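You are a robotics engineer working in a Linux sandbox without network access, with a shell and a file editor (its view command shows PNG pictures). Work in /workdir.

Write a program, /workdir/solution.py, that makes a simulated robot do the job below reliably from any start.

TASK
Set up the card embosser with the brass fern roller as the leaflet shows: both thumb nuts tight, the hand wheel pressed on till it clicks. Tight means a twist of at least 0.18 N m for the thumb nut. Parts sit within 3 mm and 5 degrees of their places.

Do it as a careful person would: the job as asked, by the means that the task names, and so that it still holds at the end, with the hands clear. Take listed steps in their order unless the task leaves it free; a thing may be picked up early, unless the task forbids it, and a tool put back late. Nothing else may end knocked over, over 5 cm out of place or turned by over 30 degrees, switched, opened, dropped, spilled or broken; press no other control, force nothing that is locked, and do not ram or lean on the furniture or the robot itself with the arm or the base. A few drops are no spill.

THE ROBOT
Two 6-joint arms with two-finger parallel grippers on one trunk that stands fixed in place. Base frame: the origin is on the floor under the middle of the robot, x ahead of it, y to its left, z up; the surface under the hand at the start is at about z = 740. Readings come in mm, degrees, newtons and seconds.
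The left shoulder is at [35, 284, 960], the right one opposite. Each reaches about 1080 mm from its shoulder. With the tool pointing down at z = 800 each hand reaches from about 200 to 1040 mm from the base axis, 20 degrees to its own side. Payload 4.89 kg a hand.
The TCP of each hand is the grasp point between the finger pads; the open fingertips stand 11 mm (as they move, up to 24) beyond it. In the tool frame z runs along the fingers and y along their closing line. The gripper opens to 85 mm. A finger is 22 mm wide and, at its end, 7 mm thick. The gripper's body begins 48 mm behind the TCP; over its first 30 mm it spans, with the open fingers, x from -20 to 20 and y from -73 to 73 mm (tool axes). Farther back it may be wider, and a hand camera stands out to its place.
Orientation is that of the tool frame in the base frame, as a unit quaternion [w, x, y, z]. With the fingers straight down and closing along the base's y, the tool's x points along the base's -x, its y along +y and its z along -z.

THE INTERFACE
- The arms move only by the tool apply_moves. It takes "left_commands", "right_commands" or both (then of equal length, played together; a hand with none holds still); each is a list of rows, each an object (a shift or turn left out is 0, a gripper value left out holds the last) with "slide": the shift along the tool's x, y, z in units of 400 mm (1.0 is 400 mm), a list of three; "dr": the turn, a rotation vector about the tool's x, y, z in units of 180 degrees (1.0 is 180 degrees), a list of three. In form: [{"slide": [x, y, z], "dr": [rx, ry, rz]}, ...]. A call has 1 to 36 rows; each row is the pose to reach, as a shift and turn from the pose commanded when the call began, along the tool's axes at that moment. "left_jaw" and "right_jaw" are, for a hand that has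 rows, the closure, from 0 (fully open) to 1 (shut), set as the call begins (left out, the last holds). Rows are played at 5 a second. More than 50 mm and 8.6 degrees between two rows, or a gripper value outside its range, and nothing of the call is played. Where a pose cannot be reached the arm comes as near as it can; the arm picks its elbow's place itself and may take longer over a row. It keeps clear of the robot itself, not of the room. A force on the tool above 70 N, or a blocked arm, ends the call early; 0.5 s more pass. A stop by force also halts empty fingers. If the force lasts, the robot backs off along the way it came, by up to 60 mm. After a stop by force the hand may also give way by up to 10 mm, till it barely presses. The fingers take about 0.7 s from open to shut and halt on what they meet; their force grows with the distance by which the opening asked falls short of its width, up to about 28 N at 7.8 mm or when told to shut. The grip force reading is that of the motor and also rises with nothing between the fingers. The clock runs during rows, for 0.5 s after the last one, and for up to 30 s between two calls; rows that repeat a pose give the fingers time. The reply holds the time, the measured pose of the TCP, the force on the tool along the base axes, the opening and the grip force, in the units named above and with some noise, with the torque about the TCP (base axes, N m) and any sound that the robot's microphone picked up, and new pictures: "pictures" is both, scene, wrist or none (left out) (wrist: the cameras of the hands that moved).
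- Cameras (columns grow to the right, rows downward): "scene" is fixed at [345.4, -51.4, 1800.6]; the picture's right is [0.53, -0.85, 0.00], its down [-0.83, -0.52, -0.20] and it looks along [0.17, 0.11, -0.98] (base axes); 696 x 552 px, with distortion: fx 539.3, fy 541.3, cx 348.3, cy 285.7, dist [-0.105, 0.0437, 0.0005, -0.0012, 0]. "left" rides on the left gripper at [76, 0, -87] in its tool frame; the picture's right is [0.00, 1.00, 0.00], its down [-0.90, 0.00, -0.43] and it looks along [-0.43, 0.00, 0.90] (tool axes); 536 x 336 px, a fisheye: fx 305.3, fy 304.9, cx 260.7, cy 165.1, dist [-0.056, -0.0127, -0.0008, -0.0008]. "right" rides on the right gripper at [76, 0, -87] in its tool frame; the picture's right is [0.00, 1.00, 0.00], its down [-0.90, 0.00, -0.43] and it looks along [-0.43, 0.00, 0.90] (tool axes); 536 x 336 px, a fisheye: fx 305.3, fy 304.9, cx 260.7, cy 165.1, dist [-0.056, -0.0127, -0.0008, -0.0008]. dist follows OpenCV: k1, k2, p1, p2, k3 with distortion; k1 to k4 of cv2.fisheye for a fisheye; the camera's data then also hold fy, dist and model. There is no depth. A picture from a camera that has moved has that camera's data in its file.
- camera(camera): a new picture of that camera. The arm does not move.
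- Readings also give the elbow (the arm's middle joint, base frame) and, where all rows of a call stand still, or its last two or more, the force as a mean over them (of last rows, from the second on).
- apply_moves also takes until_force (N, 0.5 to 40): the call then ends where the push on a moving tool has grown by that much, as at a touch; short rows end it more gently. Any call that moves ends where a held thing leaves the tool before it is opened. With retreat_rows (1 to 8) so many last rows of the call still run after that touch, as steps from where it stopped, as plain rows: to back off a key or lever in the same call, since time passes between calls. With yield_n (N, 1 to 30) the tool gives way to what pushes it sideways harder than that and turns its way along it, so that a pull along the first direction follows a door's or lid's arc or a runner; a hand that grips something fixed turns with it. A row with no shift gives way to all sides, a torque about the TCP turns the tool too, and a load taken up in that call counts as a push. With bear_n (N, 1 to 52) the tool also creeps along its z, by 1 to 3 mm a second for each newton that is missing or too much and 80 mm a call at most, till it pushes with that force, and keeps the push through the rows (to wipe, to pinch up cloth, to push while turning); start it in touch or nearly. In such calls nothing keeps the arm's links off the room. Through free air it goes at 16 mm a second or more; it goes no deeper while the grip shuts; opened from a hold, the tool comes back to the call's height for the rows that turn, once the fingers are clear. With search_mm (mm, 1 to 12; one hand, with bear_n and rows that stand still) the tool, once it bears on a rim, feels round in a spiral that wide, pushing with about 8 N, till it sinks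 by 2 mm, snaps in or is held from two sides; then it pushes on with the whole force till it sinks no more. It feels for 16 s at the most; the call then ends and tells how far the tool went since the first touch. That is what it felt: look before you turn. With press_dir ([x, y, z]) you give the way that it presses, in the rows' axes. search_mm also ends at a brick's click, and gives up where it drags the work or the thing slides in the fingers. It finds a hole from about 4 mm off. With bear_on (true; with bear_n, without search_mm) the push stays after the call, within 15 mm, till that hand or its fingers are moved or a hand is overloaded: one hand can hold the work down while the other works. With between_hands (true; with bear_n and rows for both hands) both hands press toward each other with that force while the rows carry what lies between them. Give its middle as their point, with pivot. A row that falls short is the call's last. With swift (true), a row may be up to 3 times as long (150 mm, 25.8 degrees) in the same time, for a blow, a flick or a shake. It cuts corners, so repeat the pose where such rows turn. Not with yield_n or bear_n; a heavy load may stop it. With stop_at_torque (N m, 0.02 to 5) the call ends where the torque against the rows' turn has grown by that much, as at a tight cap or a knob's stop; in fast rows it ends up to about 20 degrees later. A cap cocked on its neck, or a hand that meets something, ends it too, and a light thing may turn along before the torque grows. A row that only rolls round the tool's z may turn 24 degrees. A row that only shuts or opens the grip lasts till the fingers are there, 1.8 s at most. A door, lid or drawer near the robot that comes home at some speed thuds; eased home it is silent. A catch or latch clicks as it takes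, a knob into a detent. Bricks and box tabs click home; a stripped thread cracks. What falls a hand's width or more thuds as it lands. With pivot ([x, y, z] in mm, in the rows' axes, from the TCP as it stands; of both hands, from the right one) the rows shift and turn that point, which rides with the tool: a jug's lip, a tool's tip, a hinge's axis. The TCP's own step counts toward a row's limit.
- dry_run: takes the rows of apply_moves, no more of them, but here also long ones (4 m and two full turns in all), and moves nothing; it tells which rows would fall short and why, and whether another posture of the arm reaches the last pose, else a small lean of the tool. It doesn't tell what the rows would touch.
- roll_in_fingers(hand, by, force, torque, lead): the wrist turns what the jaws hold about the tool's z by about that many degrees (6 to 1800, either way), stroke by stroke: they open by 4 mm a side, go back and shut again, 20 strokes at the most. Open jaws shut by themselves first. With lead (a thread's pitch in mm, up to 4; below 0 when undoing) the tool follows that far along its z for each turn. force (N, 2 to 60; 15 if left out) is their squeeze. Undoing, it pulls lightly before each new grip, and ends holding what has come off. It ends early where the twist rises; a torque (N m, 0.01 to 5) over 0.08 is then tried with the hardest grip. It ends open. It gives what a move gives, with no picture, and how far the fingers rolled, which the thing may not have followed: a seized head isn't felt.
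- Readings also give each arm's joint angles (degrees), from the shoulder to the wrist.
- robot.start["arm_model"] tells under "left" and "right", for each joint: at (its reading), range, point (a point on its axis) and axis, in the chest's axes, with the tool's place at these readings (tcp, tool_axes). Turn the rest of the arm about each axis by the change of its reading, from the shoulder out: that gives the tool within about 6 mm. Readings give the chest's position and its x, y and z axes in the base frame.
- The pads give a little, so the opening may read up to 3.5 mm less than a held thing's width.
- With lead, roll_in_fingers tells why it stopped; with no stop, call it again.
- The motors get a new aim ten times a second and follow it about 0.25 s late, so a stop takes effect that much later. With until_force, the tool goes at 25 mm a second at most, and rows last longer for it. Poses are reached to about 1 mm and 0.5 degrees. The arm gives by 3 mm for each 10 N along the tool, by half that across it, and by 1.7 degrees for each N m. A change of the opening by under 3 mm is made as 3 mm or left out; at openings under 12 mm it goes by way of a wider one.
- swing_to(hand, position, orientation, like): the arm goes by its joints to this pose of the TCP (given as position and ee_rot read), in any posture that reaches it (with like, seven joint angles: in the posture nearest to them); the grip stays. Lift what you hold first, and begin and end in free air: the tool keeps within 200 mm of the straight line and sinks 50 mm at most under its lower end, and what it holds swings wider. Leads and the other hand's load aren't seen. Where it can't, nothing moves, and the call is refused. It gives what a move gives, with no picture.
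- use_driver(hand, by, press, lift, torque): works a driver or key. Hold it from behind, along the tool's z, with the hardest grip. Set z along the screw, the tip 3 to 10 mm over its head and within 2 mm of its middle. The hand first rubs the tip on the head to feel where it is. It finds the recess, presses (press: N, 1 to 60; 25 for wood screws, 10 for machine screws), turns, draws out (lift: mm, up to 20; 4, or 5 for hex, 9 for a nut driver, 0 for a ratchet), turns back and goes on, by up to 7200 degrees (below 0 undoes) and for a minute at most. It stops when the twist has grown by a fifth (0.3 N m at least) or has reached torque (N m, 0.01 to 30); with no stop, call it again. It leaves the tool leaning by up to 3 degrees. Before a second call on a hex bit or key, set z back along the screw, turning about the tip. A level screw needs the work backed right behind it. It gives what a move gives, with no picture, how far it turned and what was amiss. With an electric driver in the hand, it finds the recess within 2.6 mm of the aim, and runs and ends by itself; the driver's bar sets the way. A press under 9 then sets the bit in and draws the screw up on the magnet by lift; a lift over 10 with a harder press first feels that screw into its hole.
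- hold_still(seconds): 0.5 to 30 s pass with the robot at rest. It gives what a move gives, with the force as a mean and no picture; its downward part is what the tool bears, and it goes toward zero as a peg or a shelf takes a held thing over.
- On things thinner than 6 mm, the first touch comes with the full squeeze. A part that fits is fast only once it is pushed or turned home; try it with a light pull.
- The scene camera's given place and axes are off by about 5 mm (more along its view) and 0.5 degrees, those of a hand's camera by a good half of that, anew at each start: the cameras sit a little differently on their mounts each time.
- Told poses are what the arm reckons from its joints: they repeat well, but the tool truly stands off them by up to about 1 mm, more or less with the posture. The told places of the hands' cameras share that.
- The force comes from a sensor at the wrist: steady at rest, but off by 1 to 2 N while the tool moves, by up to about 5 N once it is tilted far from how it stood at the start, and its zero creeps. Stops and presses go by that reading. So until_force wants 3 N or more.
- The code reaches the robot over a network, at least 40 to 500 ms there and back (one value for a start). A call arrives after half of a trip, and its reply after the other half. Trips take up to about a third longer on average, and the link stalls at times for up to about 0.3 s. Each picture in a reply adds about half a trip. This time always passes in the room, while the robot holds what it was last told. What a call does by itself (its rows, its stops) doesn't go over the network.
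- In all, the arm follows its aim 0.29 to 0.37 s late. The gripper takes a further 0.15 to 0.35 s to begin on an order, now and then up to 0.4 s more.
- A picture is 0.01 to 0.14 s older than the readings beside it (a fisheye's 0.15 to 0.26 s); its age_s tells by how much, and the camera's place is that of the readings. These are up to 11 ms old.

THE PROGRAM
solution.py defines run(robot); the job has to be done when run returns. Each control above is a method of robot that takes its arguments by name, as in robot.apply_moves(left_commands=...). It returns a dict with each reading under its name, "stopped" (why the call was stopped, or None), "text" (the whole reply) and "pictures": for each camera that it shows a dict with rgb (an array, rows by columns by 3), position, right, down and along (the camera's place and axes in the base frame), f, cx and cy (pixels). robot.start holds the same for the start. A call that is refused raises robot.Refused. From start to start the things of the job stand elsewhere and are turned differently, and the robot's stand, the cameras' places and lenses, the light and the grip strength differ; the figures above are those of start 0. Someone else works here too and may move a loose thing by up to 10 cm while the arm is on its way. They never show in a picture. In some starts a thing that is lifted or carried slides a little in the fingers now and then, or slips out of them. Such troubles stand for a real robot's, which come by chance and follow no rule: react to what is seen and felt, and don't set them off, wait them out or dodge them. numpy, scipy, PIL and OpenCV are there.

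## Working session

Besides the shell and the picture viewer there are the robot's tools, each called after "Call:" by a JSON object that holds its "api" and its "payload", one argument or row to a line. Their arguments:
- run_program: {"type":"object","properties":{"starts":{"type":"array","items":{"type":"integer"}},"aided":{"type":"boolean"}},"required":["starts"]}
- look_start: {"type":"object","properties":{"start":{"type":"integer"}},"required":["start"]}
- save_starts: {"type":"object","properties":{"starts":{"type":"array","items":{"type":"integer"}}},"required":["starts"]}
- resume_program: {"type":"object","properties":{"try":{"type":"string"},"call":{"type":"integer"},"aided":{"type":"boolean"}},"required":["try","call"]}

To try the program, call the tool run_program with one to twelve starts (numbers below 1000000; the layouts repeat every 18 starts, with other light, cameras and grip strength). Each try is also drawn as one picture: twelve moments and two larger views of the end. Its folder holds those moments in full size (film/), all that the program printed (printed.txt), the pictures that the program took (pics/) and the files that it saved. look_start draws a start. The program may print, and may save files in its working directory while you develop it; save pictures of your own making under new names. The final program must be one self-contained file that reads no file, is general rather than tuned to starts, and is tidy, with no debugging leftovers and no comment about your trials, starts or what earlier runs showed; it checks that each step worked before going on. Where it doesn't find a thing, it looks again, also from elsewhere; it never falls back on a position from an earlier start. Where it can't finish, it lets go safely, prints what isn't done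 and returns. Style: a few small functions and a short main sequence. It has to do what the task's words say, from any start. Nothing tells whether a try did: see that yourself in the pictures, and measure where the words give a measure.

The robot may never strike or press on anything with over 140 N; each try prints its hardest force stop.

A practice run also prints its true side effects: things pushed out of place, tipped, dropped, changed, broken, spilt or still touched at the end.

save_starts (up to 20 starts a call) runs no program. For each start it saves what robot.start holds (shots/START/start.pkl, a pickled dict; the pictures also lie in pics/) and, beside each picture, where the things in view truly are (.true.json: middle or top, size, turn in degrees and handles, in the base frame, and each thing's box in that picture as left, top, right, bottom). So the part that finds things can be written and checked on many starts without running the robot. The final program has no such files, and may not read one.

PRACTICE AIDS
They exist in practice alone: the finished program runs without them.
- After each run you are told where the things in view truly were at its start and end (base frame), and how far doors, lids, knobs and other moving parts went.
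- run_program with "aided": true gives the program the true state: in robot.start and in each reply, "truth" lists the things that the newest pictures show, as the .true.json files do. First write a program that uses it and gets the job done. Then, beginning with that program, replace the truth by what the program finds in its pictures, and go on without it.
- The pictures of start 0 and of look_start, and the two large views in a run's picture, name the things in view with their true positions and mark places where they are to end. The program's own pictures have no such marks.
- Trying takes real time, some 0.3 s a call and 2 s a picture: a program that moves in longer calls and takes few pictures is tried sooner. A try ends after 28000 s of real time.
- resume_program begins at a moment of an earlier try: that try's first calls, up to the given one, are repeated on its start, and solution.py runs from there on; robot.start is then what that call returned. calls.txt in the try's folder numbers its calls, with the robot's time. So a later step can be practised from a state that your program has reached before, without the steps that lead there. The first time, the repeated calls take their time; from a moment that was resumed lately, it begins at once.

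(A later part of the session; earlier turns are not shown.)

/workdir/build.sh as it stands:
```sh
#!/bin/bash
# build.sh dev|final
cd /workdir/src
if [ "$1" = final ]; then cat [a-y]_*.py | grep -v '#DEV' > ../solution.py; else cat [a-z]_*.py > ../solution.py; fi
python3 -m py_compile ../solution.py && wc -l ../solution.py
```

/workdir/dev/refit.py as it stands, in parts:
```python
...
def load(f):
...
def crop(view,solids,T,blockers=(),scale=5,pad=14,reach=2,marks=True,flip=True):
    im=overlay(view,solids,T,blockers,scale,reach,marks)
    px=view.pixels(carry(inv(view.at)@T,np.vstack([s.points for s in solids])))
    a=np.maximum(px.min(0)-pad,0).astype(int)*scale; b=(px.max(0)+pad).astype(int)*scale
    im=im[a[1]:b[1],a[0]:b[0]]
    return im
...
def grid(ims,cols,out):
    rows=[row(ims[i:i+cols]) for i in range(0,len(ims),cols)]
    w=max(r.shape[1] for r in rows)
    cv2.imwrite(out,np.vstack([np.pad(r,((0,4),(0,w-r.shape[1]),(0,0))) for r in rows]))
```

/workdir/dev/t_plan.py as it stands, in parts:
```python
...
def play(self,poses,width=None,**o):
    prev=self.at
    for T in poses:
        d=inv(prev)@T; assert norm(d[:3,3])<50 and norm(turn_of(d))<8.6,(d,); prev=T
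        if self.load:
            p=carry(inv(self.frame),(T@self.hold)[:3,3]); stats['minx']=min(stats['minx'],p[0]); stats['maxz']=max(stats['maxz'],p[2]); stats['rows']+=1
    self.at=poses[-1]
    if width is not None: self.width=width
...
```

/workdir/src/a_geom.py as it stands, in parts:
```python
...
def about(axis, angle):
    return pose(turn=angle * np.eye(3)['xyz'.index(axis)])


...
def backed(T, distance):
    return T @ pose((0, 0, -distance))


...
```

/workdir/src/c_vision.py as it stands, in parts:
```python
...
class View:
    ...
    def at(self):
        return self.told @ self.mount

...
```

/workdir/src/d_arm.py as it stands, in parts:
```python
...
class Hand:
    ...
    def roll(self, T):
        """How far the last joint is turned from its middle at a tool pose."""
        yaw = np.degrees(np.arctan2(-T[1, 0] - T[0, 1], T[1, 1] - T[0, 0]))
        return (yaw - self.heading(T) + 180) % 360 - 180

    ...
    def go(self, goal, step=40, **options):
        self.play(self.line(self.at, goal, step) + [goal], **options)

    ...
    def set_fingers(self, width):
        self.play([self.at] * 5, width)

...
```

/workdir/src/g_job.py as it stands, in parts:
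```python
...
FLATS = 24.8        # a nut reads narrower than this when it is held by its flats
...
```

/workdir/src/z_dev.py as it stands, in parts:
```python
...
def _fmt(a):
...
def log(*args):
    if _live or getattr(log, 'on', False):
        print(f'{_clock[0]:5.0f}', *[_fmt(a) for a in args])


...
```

View /workdir/pics/v1.png

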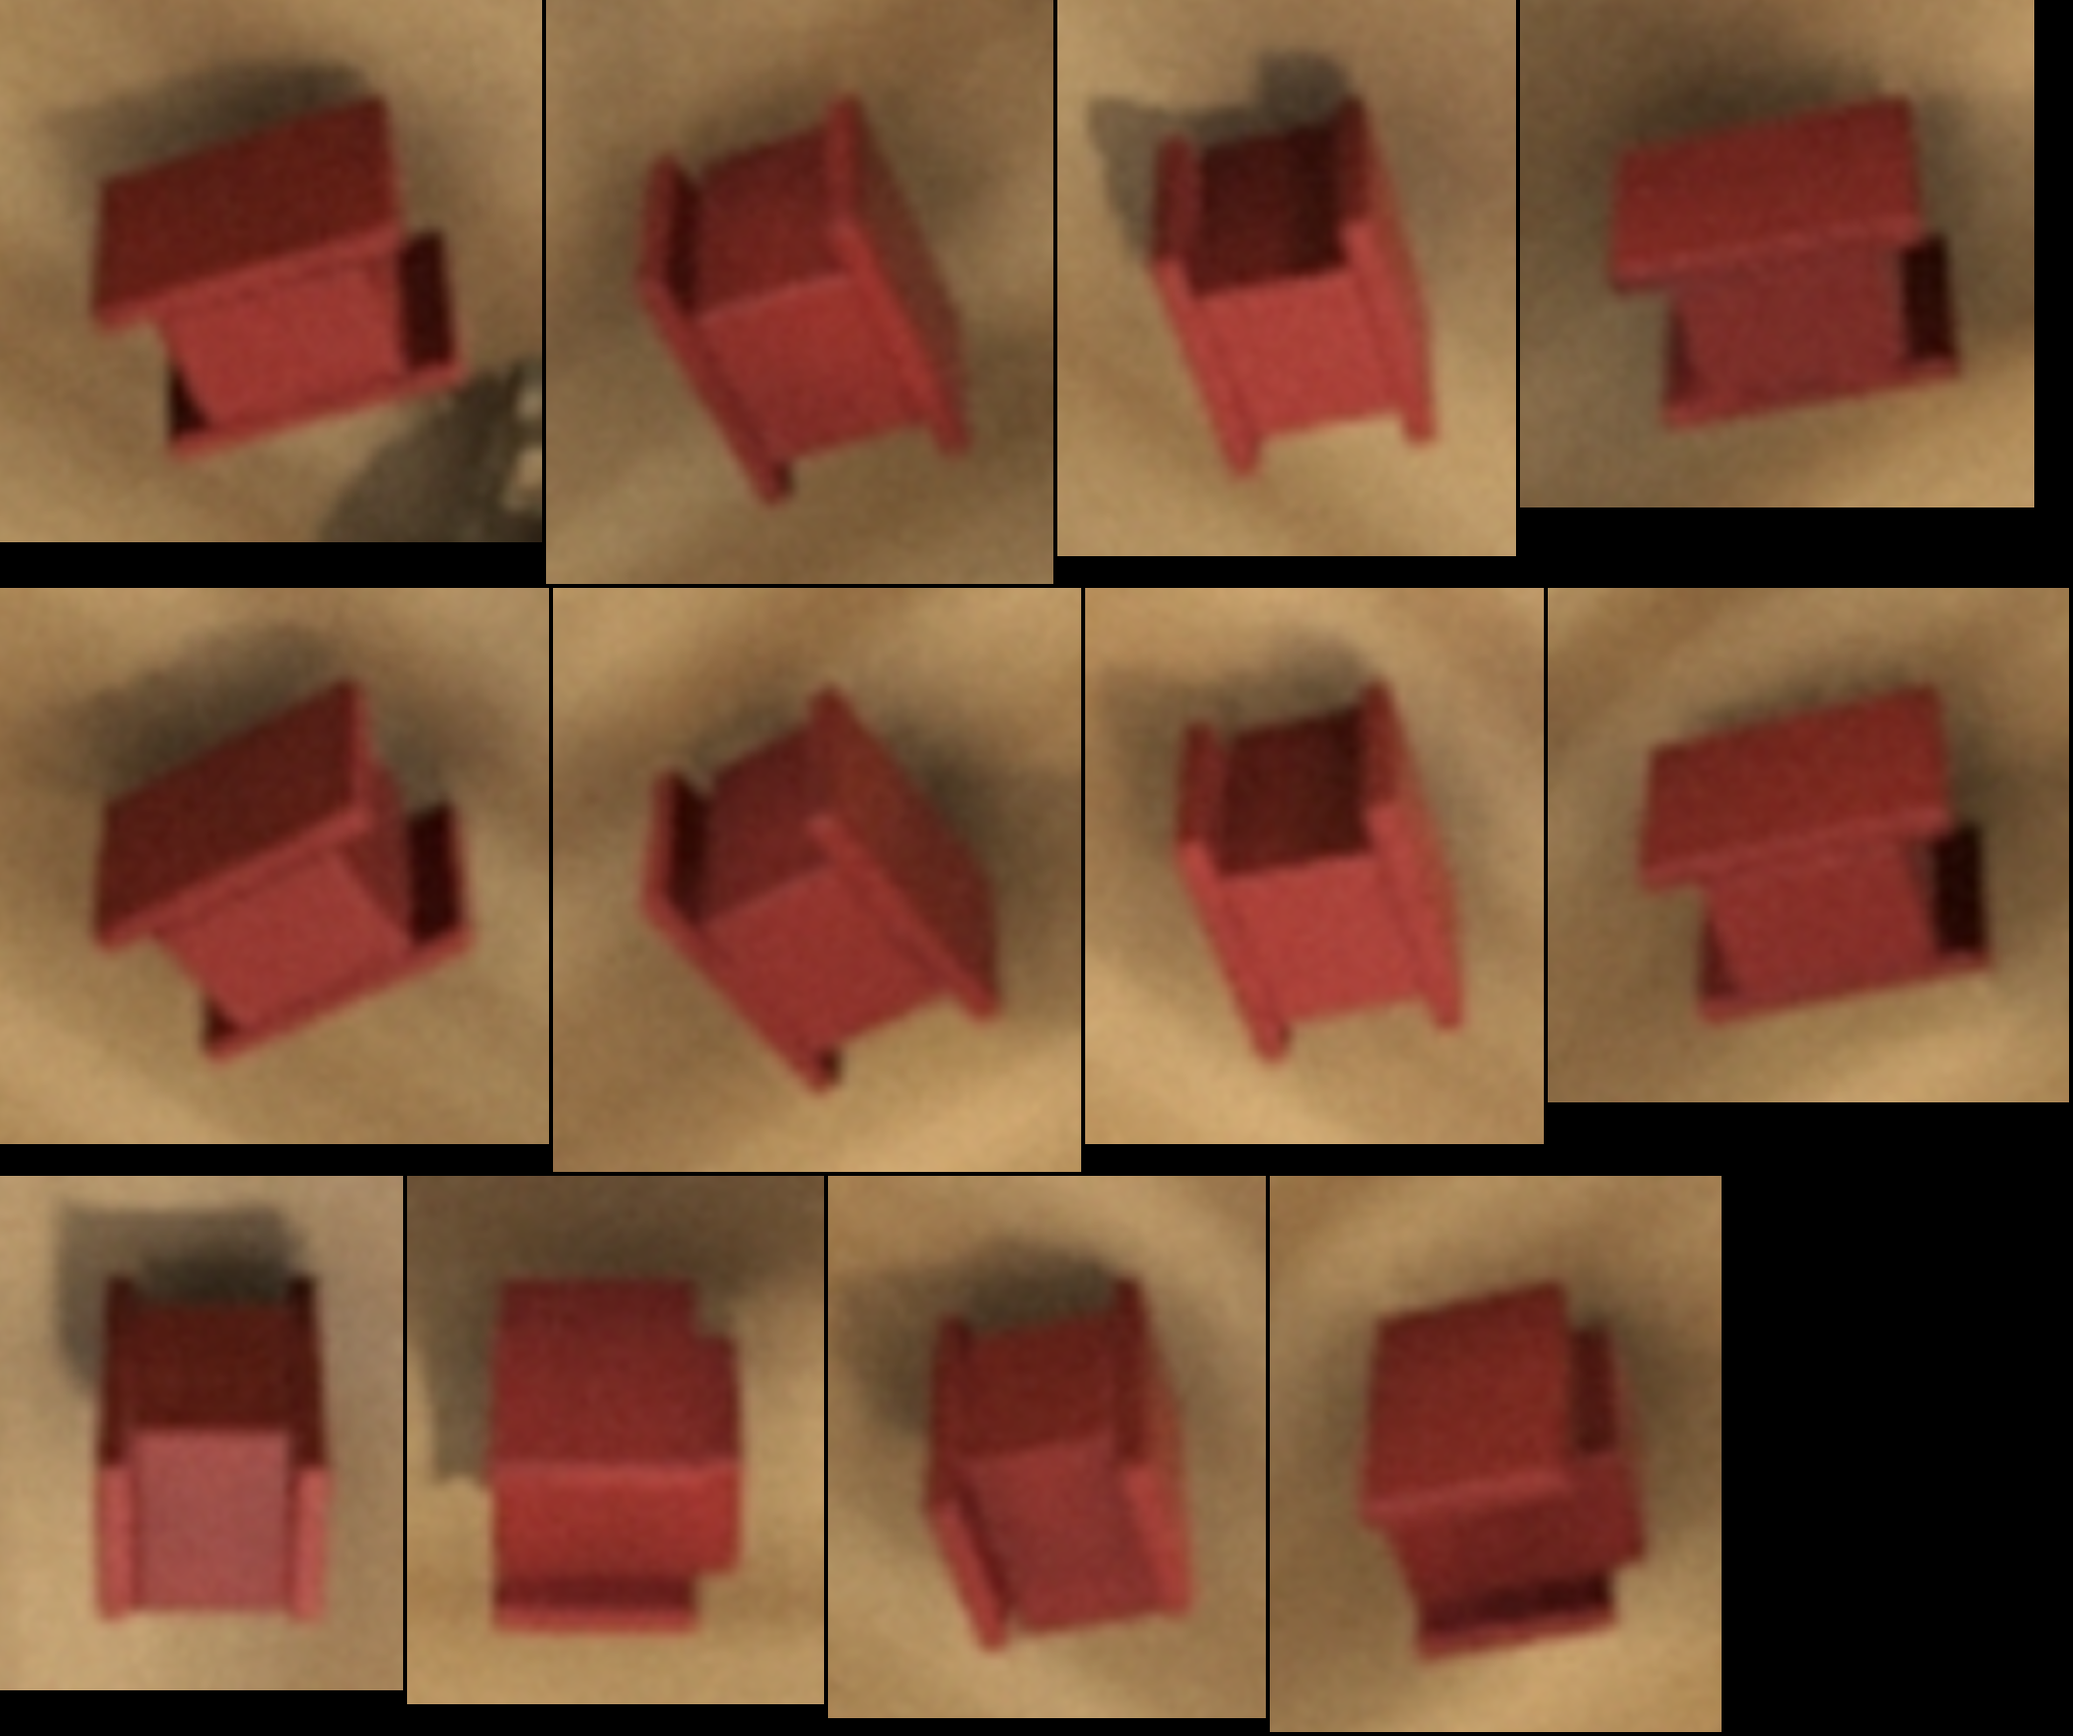

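```bash
cd /workdir; awk '$1>=675 && $1<=960' runs/016_start36/printed.txt | cut -c1-200; echo ......; awk '$1>=1893 && $1<=2200' runs/016_start36/printed.txt | cut -c1-200
```

```text
  677   lined up <-0.1 0.3 8.0 | 0.1 -0.1 -0.0> [-0.20 -0.10 -1.00]
  679    stopped: stopped in row 4 (left hand): the force on the tool changed by as much as was asked; the commanded p 
  679   in <0.5 0.1 4.6 | 0.2 -0.1 -0.0> [0.00 0.10 0.10]
  689   pulled 2.80 [-6.50 2.30 -3.30] <1.1 1.4 3.8 | 0.2 -0.2 91.6>
  692    stopped: stopped in row 3 (left hand): the held thing left the tool; the commanded pose is now the measured o 
  704 recognise thumb nut <706.0 130.4 878.1 | 0.0 -0.2 -148.3> ((0.82, <706.3 130.6 867.4 | -0.7 0.2 5.5>))
  704 in seat? 0.10 0.71 <-0.0 0.0 4.1 | -0.7 0.2 5.5>
  722   gripped <0.2 1.1 -0.2 | -0.3 0.2 0.0> 24.00 25.70 [-2.60 -1.60 -0.50]
  730   stroke -134.82 [-0.21 0.80 0.83] [-10.10 0.50 4.60] [0.15 0.12 0.03] 24.00
  744   gripped <-0.6 1.2 0.0 | -0.2 0.3 0.0> 24.00 26.00 [-2.50 -1.10 -0.50]
  752   stroke -134.72 [-0.26 1.60 0.83] [-10.60 0.10 3.90] [0.26 0.13 0.03] 24.00
  770   gripped <0.0 1.0 -0.1 | -0.5 -0.4 0.2> 24.00 26.00 [-2.50 -0.80 -0.20]
  778   stroke -135.36 [-0.34 0.96 0.83] [-10.10 0.80 2.30] [0.02 0.26 0.02] 24.00
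  795   gripped <-0.0 1.0 0.0 | -0.4 0.1 0.2> 24.00 26.00 [-3.10 -1.40 -0.30]
  803   stroke -134.70 [-0.33 0.97 0.63] [-8.40 0.30 3.10] [0.05 0.28 0.03] 24.00
  818   gripped <-0.2 1.2 0.1 | -0.3 0.4 0.1> 24.00 25.60 [-3.80 -2.10 -0.30]
  826   stroke -134.58 [-0.17 1.07 1.03] [-10.10 0.30 4.80] [0.19 0.15 0.01] 24.00
  843   gripped <0.8 1.1 -0.2 | -0.0 -0.3 -0.3> 24.00 26.30 [-3.40 -2.10 0.30]
  849    stopped: stopped in row 25 (left hand): the torque grew by the amount asked; the commanded pose is now the me 
  849   stroke -59.33 [-1.02 0.89 0.33] [-1.50 0.00 -0.60] [0.00 -0.08 -0.12] 24.00
  851     twist -0.04 -58.59 24.00
  854     twist 0.04 -61.61 24.00
  858     twist 0.05 -64.56 24.00
  861     twist 0.05 -67.48 24.00
  864     twist 0.04 -70.40 24.00
  867     twist 0.12 -73.16 24.00
  871     twist 0.10 -76.40 24.00
  874     twist 0.12 -79.20 24.00
  877     twist 0.18 -82.24 24.30
  880     twist 0.15 -85.42 24.30
  898   gripped <0.0 1.3 -0.2 | 0.1 0.5 0.2> 25.00 25.40 [-3.70 -1.70 -0.10]
  912   gripped <-0.1 1.1 0.0 | -0.3 -0.2 -0.2> 25.60 25.50 [-4.90 -1.20 0.50]
  925   gripped <0.1 1.1 0.5 | -0.5 -0.4 -0.0> 24.00 25.60 [-3.00 -2.20 -0.60]
  927    stopped: stopped in row 2 (left hand): the torque grew by the amount asked; the commanded pose is now the mea 
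  927   stroke 141.53 [-0.08 1.09 0.63] [-1.00 -0.30 -0.50] [0.03 -0.09 -0.19] 24.00
  928     twist 0.02 141.79 24.00
  932     twist 0.18 139.17 24.30
  935     twist 0.19 136.27 25.00
  938     twist 0.20 133.27 25.00
  942     twist 0.20 130.19 25.30
  945     twist 0.17 127.14 25.60
  948     twist 0.13 124.36 25.60
  951     twist 0.16 121.10 25.90
  955     twist 0.06 118.24 25.90
  958     twist 0.11 115.07 25.90
......
 1898   lined up <0.4 -0.1 8.5 | 0.2 0.1 0.1> [0.20 0.20 -0.60]
 1900    stopped: stopped in row 4 (right hand): the force on the tool changed by as much as was asked; the commanded  
 1900   in <1.2 0.1 3.6 | 0.2 0.1 -0.2> [-0.40 -0.50 0.30]
 1910   pulled 4.00 [0.10 0.70 -5.70] <-0.4 0.9 2.8 | 0.1 0.4 85.3>
 1929 recognise thumb nut <665.1 18.7 866.9 | 0.5 -0.2 -109.4> ((0.85, <667.0 20.7 867.1 | 0.0 -1.4 0.5>))
 1929 in seat? 0.59 1.37 <0.5 0.2 3.8 | 0.0 -1.4 0.5>
 1943   gripped <-0.0 1.2 -0.1 | -0.5 -0.1 0.1> 25.30 26.20 [-1.30 0.10 -0.40]
 1954   gripped <0.5 1.1 -0.5 | -0.2 -0.1 -0.0> 25.90 25.20 [-3.00 0.80 0.00]
 1968   gripped <0.1 1.2 0.3 | -0.1 -0.3 0.1> 24.00 25.40 [-3.20 -0.30 -0.10]
 1976   stroke -135.04 [-0.07 0.92 0.83] [-7.90 1.80 4.70] [0.18 0.31 -0.01] 24.00
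 1994   gripped <0.1 1.3 -0.4 | 0.0 -0.0 -0.2> 24.00 25.70 [-2.90 -0.70 0.20]
 2002   stroke -134.93 [-0.04 1.14 0.63] [-8.80 1.60 4.70] [0.17 0.22 0.00] 24.00
 2016   gripped <0.1 1.2 -0.3 | -0.2 0.3 0.3> 24.00 25.80 [-2.00 -0.80 -0.30]
 2024   stroke -134.68 [0.00 1.05 0.33] [-8.30 1.10 5.20] [0.18 0.37 0.00] 24.00
 2038   gripped <-0.6 1.2 -0.5 | -0.1 -0.2 -0.2> 24.00 25.70 [-1.90 -0.50 -0.10]
 2046   stroke -135.12 [0.32 1.83 0.53] [-6.00 2.70 2.00] [0.17 0.20 0.02] 24.00
 2064   gripped <0.1 1.0 0.0 | -0.5 0.2 -0.3> 24.00 26.20 [-2.40 -0.90 -0.20]
 2072   stroke -134.83 [-0.13 1.11 0.93] [-8.20 1.20 4.00] [0.01 0.42 0.00] 24.00
 2090   gripped <0.1 1.4 -0.6 | -0.1 -0.1 0.4> 24.00 25.40 [-4.10 -0.80 -0.10]
 2095    stopped: stopped in row 24 (left hand): the torque grew by the amount asked; the commanded pose is now the me 
 2095   stroke -49.20 [-0.08 1.24 -0.17] [-0.60 0.00 -1.00] [0.00 0.05 -0.13] 24.00
 2097     twist -0.03 -48.26 24.00
 2100     twist 0.06 -51.13 24.00
 2104     twist 0.05 -54.15 24.00
 2107     twist 0.07 -57.00 24.00
 2110     twist 0.09 -60.00 24.00
 2114     twist 0.10 -62.89 24.00
 2117     twist 0.14 -66.04 24.00
 2120     twist 0.15 -69.08 24.30
 2124     twist 0.18 -71.86 24.30
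 2127     twist 0.17 -74.81 24.30
 2145   gripped <-0.1 1.4 -0.3 | 0.1 0.1 -0.2> 25.00 25.50 [-0.30 -1.30 -0.90]
 2159   gripped <-0.1 0.9 -0.1 | -0.5 0.2 -0.1> 25.60 25.50 [-0.60 -1.70 -1.00]
 2172   gripped <-0.2 1.1 -0.4 | -0.2 -0.1 -0.2> 24.00 25.80 [-3.30 -1.40 0.50]
 2173    stopped: stopped in row 2 (left hand): the torque grew by the amount asked; the commanded pose is now the mea 
 2173   stroke 152.09 [-0.31 1.14 -0.27] [-0.80 0.50 -1.00] [-0.04 0.07 -0.24] 24.00
 2175     twist -0.01 152.35 24.00
 2178     twist 0.18 149.80 24.30
 2182     twist 0.20 146.82 25.00
 2185     twist 0.20 143.95 25.00
 2188     twist 0.16 140.67 25.30
 2192     twist 0.18 137.85 25.60
 2195     twist 0.21 134.77 25.60
 2198     twist 0.09 131.71 25.90
```

```bash
cd /workdir; grep -n '' runs/016_start36/calls.txt | sed -n '285,345p' | cut -c1-260
```

```text
285:285 678.9 s apply_moves
286:286 686.6 s apply_moves
287:287 688.7 s apply_moves
288:288 690.3 s apply_moves
289:289 691.8 s apply_moves
290:290 693.5 s apply_moves
291:291 699.4 s apply_moves
292:292 699.8 s camera
293:293 704.4 s apply_moves
294:294 704.8 s camera
295:295 712.4 s apply_moves
296:296 714.0 s apply_moves
297:297 715.7 s apply_moves
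298:298 717.3 s apply_moves
299:299 719.5 s apply_moves
300:300 722.1 s apply_moves
301:301 729.9 s apply_moves
302:302 732.8 s apply_moves
303:303 734.3 s apply_moves
304:304 737.9 s apply_moves
305:305 739.4 s apply_moves
306:306 741.6 s apply_moves
307:307 744.2 s apply_moves
308:308 752.2 s apply_moves
309:309 755.3 s apply_moves
310:310 756.8 s apply_moves
311:311 760.3 s apply_moves
312:312 762.0 s apply_moves
313:313 763.6 s apply_moves
314:314 765.1 s apply_moves
315:315 767.3 s apply_moves
316:316 769.8 s apply_moves
317:317 777.8 s apply_moves
318:318 780.8 s apply_moves
319:319 782.3 s apply_moves
320:320 785.8 s apply_moves
321:321 787.5 s apply_moves
322:322 789.0 s apply_moves
323:323 790.6 s apply_moves
324:324 792.9 s apply_moves
325:325 795.4 s apply_moves
326:326 803.3 s apply_moves
327:327 806.0 s apply_moves
328:328 807.5 s apply_moves
329:329 811.0 s apply_moves
330:330 812.6 s apply_moves
331:331 814.9 s apply_moves
332:332 817.6 s apply_moves
333:333 825.5 s apply_moves
334:334 828.5 s apply_moves
335:335 830.1 s apply_moves
336:336 833.6 s apply_moves
337:337 835.1 s apply_moves
338:338 836.7 s apply_moves
339:339 838.2 s apply_moves
340:340 840.4 s apply_moves
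341:341 842.9 s apply_moves
342:342 849.3 s apply_moves
343:343 851.0 s apply_moves
344:344 852.6 s apply_moves
345:345 854.3 s apply_moves
```

```bash
cd /workdir; cat exp.sh; cat > dev/exp2.py <<'E'


def run(robot):
    robot.start.setdefault('arm_model', {'left': {'point': [[60, 420, 0]]}, 'right': {'point': [[60, -420, 0]]}})
    h = Hand(robot, 'left')
    def yaw():
        r = robot.camera(camera='left')
        t = r['truth']
        t = t['things'] if isinstance(t, dict) and 'things' in t else t
        if isinstance(t, dict): t = sum((v['things'] if isinstance(v, dict) else v for v in t.values()), [])
        n = [x for x in t if 'nut' in x['name'] and x['centre'][2] > 800]
        return (n[0].get('yaw'), n[0]['centre']) if n else None
    def show(tag, pic=True):
        try: y = yaw() if pic else None
        except Exception as e: y = repr(e)
        log(tag, 'roll', h.roll(h.at), 'tz', h.torque[2], 'w', h.width, 'F', h.force, 'g', h.reply['left_grasp_force'], h.at[:3, 3], y)
    def spin(angle, step, wait=1, **o):
        n = int(np.ceil(abs(angle) / step))
        h.play([h.at @ about('z', a) for a in list(np.linspace(0, angle, n + 1)[1:]) + [angle] * wait], **o)
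    def regrip(back):
        up = backed(h.at, 25)
        n = max(int(np.ceil(abs(back) / 22.5)), 1)
        h.play([h.at] * 4 + [backed(h.at, 12), up] + [up @ about('z', -a) for a in np.linspace(0, back, n + 1)[1:]], 31)
        show('up', False)
        h.go(backed(h.at, -25), step=6, until_force=8)
        show('down', False)
        h.set_fingers(0)
        show('gripped')
    show('start')
    spin(280, 22.5, stop_at_torque=0.1)
    show('fast stroke')
    for i in range(16):
        spin(4, 4, 3)
        show('inc')
        if h.width > 25.5: break
    y0 = h.roll(h.at)
    regrip(180 + 20)
    for k in range(2):
        if h.width < FLATS: break
        turn = 22.5 - np.degrees(np.arccos(min(h.width / 26.05, 1)))
        regrip(22.5 - turn if k == 0 else -2 * (22.5 - turn) )
    for i in range(4):
        spin(2.5, 4, 3)
        show('inc2')
    spin(35, 2, 3)
    show('slow 35')
    for i in range(4):
        spin(2.5, 4, 3)
        show('inc3')
    spin(35, 8, 3)
    show('mid 35')
    for i in range(4):
        spin(2.5, 4, 3)
        show('inc4')
    spin(80, 22, 3)
    show('fast 80')
    for i in range(4):
        spin(2.5, 4, 3)
        show('inc5')
    h.set_fingers(31)
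    show('open')
    h.go(backed(h.at, 40))
E
./exp.sh dev/exp2.py
```

```text
#!/bin/bash
# exp.sh file : dev build with an experiment's run() appended
cd /workdir; cat src/[a-z]_*.py $1 > solution.py; python3 -m py_compile solution.py && wc -l solution.py
1370 solution.py
```

Call:
{"api": "resume_program", "payload": {
  "try": "016_start36",
  "call": 341,
  "aided": true
}}

```text
start 36: the program ran to its end; ended at 957 s after 74 calls; force stops 0; side effects: none; picture: runs/017_start36/film.png
truly, at the start (base frame, mm): rubber roller middle [578.0, 313.0, 772.0], turned 31.0 degrees; fern roller middle [635.0, 357.0, 772.0], turned 31.0 degrees; pressure block middle [580.0, -271.0, 752.0], turned -101.0 degrees; pressure block middle [823.0, -256.0, 752.0], turned 67.0 degrees; bridge plate middle [568.0, 70.0, 755.0], turned 99.0 degrees; thumb nut middle [667.0, -181.0, 747.0], turned 134.0 degrees; thumb nut middle [562.0, -161.0, 747.0], turned 81.0 degrees; hand wheel middle [833.0, -182.0, 772.0], turned -142.0 degrees; ribbed roller middle [697.0, 394.0, 772.0], turned 31.0 degrees; roller cradle middle [636.0, 357.0, 757.0], turned -59.0 degrees; embosser leaflet middle [873.0, 87.0, 873.0], turned -90.0 degrees; chock block middle [832.0, -184.0, 746.0], turned -52.0 degrees
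truly, at the end (base frame, mm): rubber roller middle [685.0, 67.0, 784.0], turned 0.0 degrees; fern roller middle [685.0, 75.0, 820.0], turned 0.0 degrees; pressure block middle [685.0, 20.0, 842.0], turned -90.0 degrees; pressure block middle [685.0, 130.0, 842.0], turned 90.0 degrees; bridge plate middle [686.0, 74.0, 870.0], turned 90.0 degrees; thumb nut middle [705.0, 130.0, 870.0], turned -120.0 degrees; thumb nut middle [562.0, -161.0, 747.0], turned 81.0 degrees; hand wheel middle [833.0, -182.0, 772.0], turned -142.0 degrees; embosser leaflet middle [873.0, 87.0, 873.0], turned -90.0 degrees; roller cradle middle [636.0, 358.0, 757.0], turned -59.0 degrees; ribbed roller middle [697.0, 394.0, 772.0], turned 31.0 degrees; yellow t-shirt middle [583.0, -646.0, 762.0], its own corners (two of the hem, then the upper outer ends) [[564.0, -698.0, 743.0], [582.0, -639.0, 742.0], [650.0, -667.0, 741.0], [471.0, -596.0, 741.0]], the middle of its top edge [591.0, -589.0, 742.0], 22% lying open; chock block middle [832.0, -184.0, 746.0], turned -52.0 degrees
80 0.20 0.10] g 25.60 [705.20 130.70 891.90] (-120.00, (705.00, 130.00, 870.00))
  902 inc2 roll 101.03 tz -0.08 w 25.00 F [-0.40 0.20 -0.10] g 25.50 [705.20 130.70 891.90] (-120.00, (705.00, 130.00, 870.00))
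  905 inc2 roll 98.42 tz 0.04 w 24.30 F [0.50 -0.10 -0.70] g 25.80 [705.30 130.70 891.90] (-120.00, (705.00, 130.00, 870.00))
  907 inc2 roll 96.39 tz 0.19 w 24.00 F [-0.20 -0.10 -1.00] g 25.50 [705.30 130.80 891.80] (-120.00, (705.00, 130.00, 870.00))
  913 slow 35 roll 61.15 tz 0.02 w 25.30 F [-1.40 0.40 0.10] g 26.00 [705.40 130.30 891.70] (-121.00, (705.00, 130.00, 870.00))
  916 inc3 roll 58.53 tz -0.04 w 25.30 F [0.40 0.10 -0.80] g 25.50 [705.60 130.30 891.50] (-121.00, (705.00, 130.00, 870.00))
  919 inc3 roll 55.78 tz -0.04 w 25.00 F [0.60 -0.20 -0.80] g 25.70 [705.60 130.20 891.50] (-121.00, (705.00, 130.00, 870.00))
  921 inc3 roll 53.63 tz -0.11 w 24.30 F [-0.50 -0.10 -0.80] g 25.40 [705.60 130.20 891.50] (-120.00, (705.00, 130.00, 870.00))
  924 inc3 roll 51.30 tz 0.16 w 24.00 F [-0.90 0.30 0.20] g 25.40 [705.70 130.30 891.50] (-120.00, (705.00, 130.00, 870.00))
  927 mid 35 roll 15.91 tz 0.03 w 25.30 F [-2.20 -1.80 -0.70] g 26.00 [704.90 130.10 891.70] (-121.00, (705.00, 130.00, 870.00))
  930 inc4 roll 13.68 tz -0.03 w 25.30 F [-0.80 -2.20 -0.80] g 25.50 [705.30 130.10 891.70] (-120.00, (705.00, 130.00, 870.00))
  932 inc4 roll 10.94 tz -0.03 w 25.00 F [0.20 -0.40 -0.90] g 25.60 [705.40 129.90 891.40] (-120.00, (705.00, 130.00, 870.00))
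  935 inc4 roll 8.43 tz -0.10 w 24.30 F [1.70 -1.90 -0.50] g 25.60 [704.90 129.90 891.40] (-120.00, (705.00, 130.00, 870.00))
  938 inc4 roll 6.27 tz 0.16 w 24.00 F [-0.30 -1.20 -1.30] g 25.80 [705.20 129.90 891.50] (-120.00, (705.00, 130.00, 870.00))
  941 fast 80 roll -74.19 tz 0.00 w 25.30 F [-0.10 -0.10 -0.60] g 26.30 [705.30 129.90 891.50] (-120.00, (705.00, 130.00, 870.00))
  944 inc5 roll -76.44 tz 0.00 w 25.30 F [-0.90 0.20 -0.40] g 25.70 [705.30 129.90 891.50] (-120.00, (705.00, 130.00, 870.00))
  946 inc5 roll -79.16 tz -0.07 w 25.00 F [-0.80 0.40 -0.60] g 26.10 [705.30 129.90 891.50] (-120.00, (705.00, 130.00, 870.00))
  949 inc5 roll -81.52 tz -0.12 w 24.30 F [-0.20 0.10 -0.60] g 25.90 [705.30 129.80 891.50] (-120.00, (705.00, 130.00, 870.00))
  951 inc5 roll -83.53 tz 0.15 w 24.00 F [1.20 -0.20 -0.90] g 25.60 [705.30 129.90 891.50] (-120.00, (705.00, 130.00, 870.00))
  954 open roll -83.94 tz -0.02 w 31.40 F [-0.10 0.40 -0.90] g 0.10 [705.30 129.90 891.50] (-120.00, (705.00, 130.00, 870.00))
```

```bash
cd /workdir; cut -c1-200 runs/017_start36/printed.txt | head -60
```

```text
  843 start roll 135.98 tz -0.02 w 24.00 F [-3.40 -2.10 0.30] g 25.50 [705.70 129.40 891.80] (100.00, (705.00, 130.00, 871.00))
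  848    stopped: stopped in row 12 (left hand): the torque grew by the amount asked; the commanded pose is now the me 
  848 fast stroke roll -63.39 tz -0.14 w 24.00 F [-0.60 0.20 0.00] g 25.90 [705.10 130.60 891.50] (-98.00, (705.00, 130.00, 870.00))
  850 inc roll -65.93 tz 0.09 w 24.00 F [-0.20 -0.50 -0.80] g 26.30 [705.10 130.60 891.50] (-102.00, (705.00, 130.00, 870.00))
  853 inc roll -69.97 tz 0.12 w 24.00 F [1.10 0.10 -1.00] g 25.80 [705.10 130.60 891.50] (-106.00, (705.00, 130.00, 870.00))
  855 inc roll -73.54 tz 0.21 w 24.00 F [-0.20 0.10 -1.00] g 25.30 [705.10 130.60 891.50] (-109.00, (705.00, 130.00, 870.00))
  858 inc roll -77.60 tz 0.21 w 24.00 F [-0.70 0.30 0.00] g 25.60 [705.20 130.70 891.50] (-112.00, (705.00, 130.00, 870.00))
  860 inc roll -81.57 tz 0.29 w 24.30 F [1.60 -0.20 -0.50] g 25.90 [705.20 130.70 891.40] (-116.00, (705.00, 130.00, 870.00))
  863 inc roll -85.39 tz 0.25 w 24.30 F [0.30 0.20 -1.00] g 25.90 [705.30 130.80 891.40] (-119.00, (705.00, 130.00, 870.00))
  866 inc roll -89.51 tz 0.25 w 25.00 F [1.00 -0.10 -0.60] g 26.20 [705.30 130.80 891.40] (-119.00, (705.00, 130.00, 870.00))
  868 inc roll -93.44 tz 0.23 w 25.30 F [-0.50 0.10 0.20] g 25.40 [705.40 130.90 891.30] (-120.00, (705.00, 130.00, 870.00))
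  871 inc roll -97.71 tz 0.19 w 25.60 F [1.40 -0.30 -0.80] g 25.40 [705.50 130.90 891.30] (-120.00, (705.00, 130.00, 870.00))
  876 up roll 101.89 tz -0.01 w 31.70 F [-0.40 0.30 -0.80] g 0.10 [705.30 130.40 916.60] None
  878 down roll 101.88 tz 0.00 w 31.70 F [-0.10 -0.30 -0.60] g 0.00 [705.20 130.60 891.60] None
  881 gripped roll 101.72 tz -0.09 w 25.00 F [-0.80 -0.30 -0.70] g 26.00 [705.10 130.60 891.60] (-120.00, (705.00, 130.00, 870.00))
  884 up roll 118.06 tz -0.01 w 30.70 F [-0.20 0.00 -0.90] g 0.10 [705.20 130.40 916.20] None
  886 down roll 117.88 tz -0.01 w 30.70 F [-0.30 0.10 -0.40] g 0.10 [705.20 130.70 891.00] None
  889 gripped roll 118.45 tz -0.02 w 25.90 F [-1.90 0.50 0.70] g 25.40 [705.10 130.70 890.90] (-120.00, (705.00, 130.00, 870.00))
  892 up roll 106.13 tz -0.02 w 30.70 F [-0.20 -0.50 -0.80] g 0.10 [705.20 130.60 916.60] None
  895 down roll 106.13 tz 0.00 w 30.70 F [-0.10 0.20 -0.80] g 0.10 [704.90 130.70 891.90] None
  897 gripped roll 106.04 tz -0.06 w 25.30 F [1.70 0.20 -0.30] g 26.00 [705.10 130.70 891.90] (-120.00, (705.00, 130.00, 870.00))
  900 inc2 roll 103.59 tz 0.01 w 25.30 F [-0.80 0.20 0.10] g 25.60 [705.20 130.70 891.90] (-120.00, (705.00, 130.00, 870.00))
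  902 inc2 roll 101.03 tz -0.08 w 25.00 F [-0.40 0.20 -0.10] g 25.50 [705.20 130.70 891.90] (-120.00, (705.00, 130.00, 870.00))
  905 inc2 roll 98.42 tz 0.04 w 24.30 F [0.50 -0.10 -0.70] g 25.80 [705.30 130.70 891.90] (-120.00, (705.00, 130.00, 870.00))
  907 inc2 roll 96.39 tz 0.19 w 24.00 F [-0.20 -0.10 -1.00] g 25.50 [705.30 130.80 891.80] (-120.00, (705.00, 130.00, 870.00))
  913 slow 35 roll 61.15 tz 0.02 w 25.30 F [-1.40 0.40 0.10] g 26.00 [705.40 130.30 891.70] (-121.00, (705.00, 130.00, 870.00))
  916 inc3 roll 58.53 tz -0.04 w 25.30 F [0.40 0.10 -0.80] g 25.50 [705.60 130.30 891.50] (-121.00, (705.00, 130.00, 870.00))
  919 inc3 roll 55.78 tz -0.04 w 25.00 F [0.60 -0.20 -0.80] g 25.70 [705.60 130.20 891.50] (-121.00, (705.00, 130.00, 870.00))
  921 inc3 roll 53.63 tz -0.11 w 24.30 F [-0.50 -0.10 -0.80] g 25.40 [705.60 130.20 891.50] (-120.00, (705.00, 130.00, 870.00))
  924 inc3 roll 51.30 tz 0.16 w 24.00 F [-0.90 0.30 0.20] g 25.40 [705.70 130.30 891.50] (-120.00, (705.00, 130.00, 870.00))
  927 mid 35 roll 15.91 tz 0.03 w 25.30 F [-2.20 -1.80 -0.70] g 26.00 [704.90 130.10 891.70] (-121.00, (705.00, 130.00, 870.00))
  930 inc4 roll 13.68 tz -0.03 w 25.30 F [-0.80 -2.20 -0.80] g 25.50 [705.30 130.10 891.70] (-120.00, (705.00, 130.00, 870.00))
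  932 inc4 roll 10.94 tz -0.03 w 25.00 F [0.20 -0.40 -0.90] g 25.60 [705.40 129.90 891.40] (-120.00, (705.00, 130.00, 870.00))
  935 inc4 roll 8.43 tz -0.10 w 24.30 F [1.70 -1.90 -0.50] g 25.60 [704.90 129.90 891.40] (-120.00, (705.00, 130.00, 870.00))
  938 inc4 roll 6.27 tz 0.16 w 24.00 F [-0.30 -1.20 -1.30] g 25.80 [705.20 129.90 891.50] (-120.00, (705.00, 130.00, 870.00))
  941 fast 80 roll -74.19 tz 0.00 w 25.30 F [-0.10 -0.10 -0.60] g 26.30 [705.30 129.90 891.50] (-120.00, (705.00, 130.00, 870.00))
  944 inc5 roll -76.44 tz 0.00 w 25.30 F [-0.90 0.20 -0.40] g 25.70 [705.30 129.90 891.50] (-120.00, (705.00, 130.00, 870.00))
  946 inc5 roll -79.16 tz -0.07 w 25.00 F [-0.80 0.40 -0.60] g 26.10 [705.30 129.90 891.50] (-120.00, (705.00, 130.00, 870.00))
  949 inc5 roll -81.52 tz -0.12 w 24.30 F [-0.20 0.10 -0.60] g 25.90 [705.30 129.80 891.50] (-120.00, (705.00, 130.00, 870.00))
  951 inc5 roll -83.53 tz 0.15 w 24.00 F [1.20 -0.20 -0.90] g 25.60 [705.30 129.90 891.50] (-120.00, (705.00, 130.00, 870.00))
  954 open roll -83.94 tz -0.02 w 31.40 F [-0.10 0.40 -0.90] g 0.10 [705.30 129.90 891.50] (-120.00, (705.00, 130.00, 870.00))
```

```bash
cd /workdir; ./build.sh dev; cat > dev/v2.py <<'E'
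from refit import *
R='/workdir/runs/016_start36/'
ims=[]
for k in ['k005','k012','k051','k056','k063','k035']:
    d=load(R+k+'_hold.pkl')
    v=d['views'][0]; T=d['result'][0]
    ims.append(crop(v,d['solids'],T,scale=3 if k in('k005','k012','k051') else 5,pad=25)[:640,:900])
    ax=d['options']['axes']
    print(k,S._fmt(inv(ax)@T@inv(d['T'])@ax), S._fmt(v.mount))
grid(ims,2,'/workdir/pics/v2.png')
E
cd dev; python3 v2.py
```

```text
1308 ../solution.py
k005 <1.6 1.0 -1.3 | 0.0 0.0 0.0> <2.4 0.8 -3.4 | -0.1 0.4 -0.0>
k012 <1.1 1.0 -1.4 | 0.0 0.0 0.0> <2.4 0.8 -3.4 | -0.1 0.4 -0.0>
k051 <0.2 1.2 -0.5 | 0.0 0.0 0.0> <2.4 0.8 -3.4 | -0.1 0.4 -0.0>
k056 <0.1 -1.0 0.7 | 0.0 0.0 0.0> <2.4 0.8 -3.4 | -0.1 0.4 -0.0>
k063 <-0.8 0.6 0.4 | 0.0 0.0 0.0> <-0.2 -2.0 1.7 | 0.2 0.5 -0.1>
k035 <-0.4 -0.4 0.3 | 0.0 0.0 0.0> <-0.2 -2.0 1.7 | 0.2 0.5 -0.1>
```

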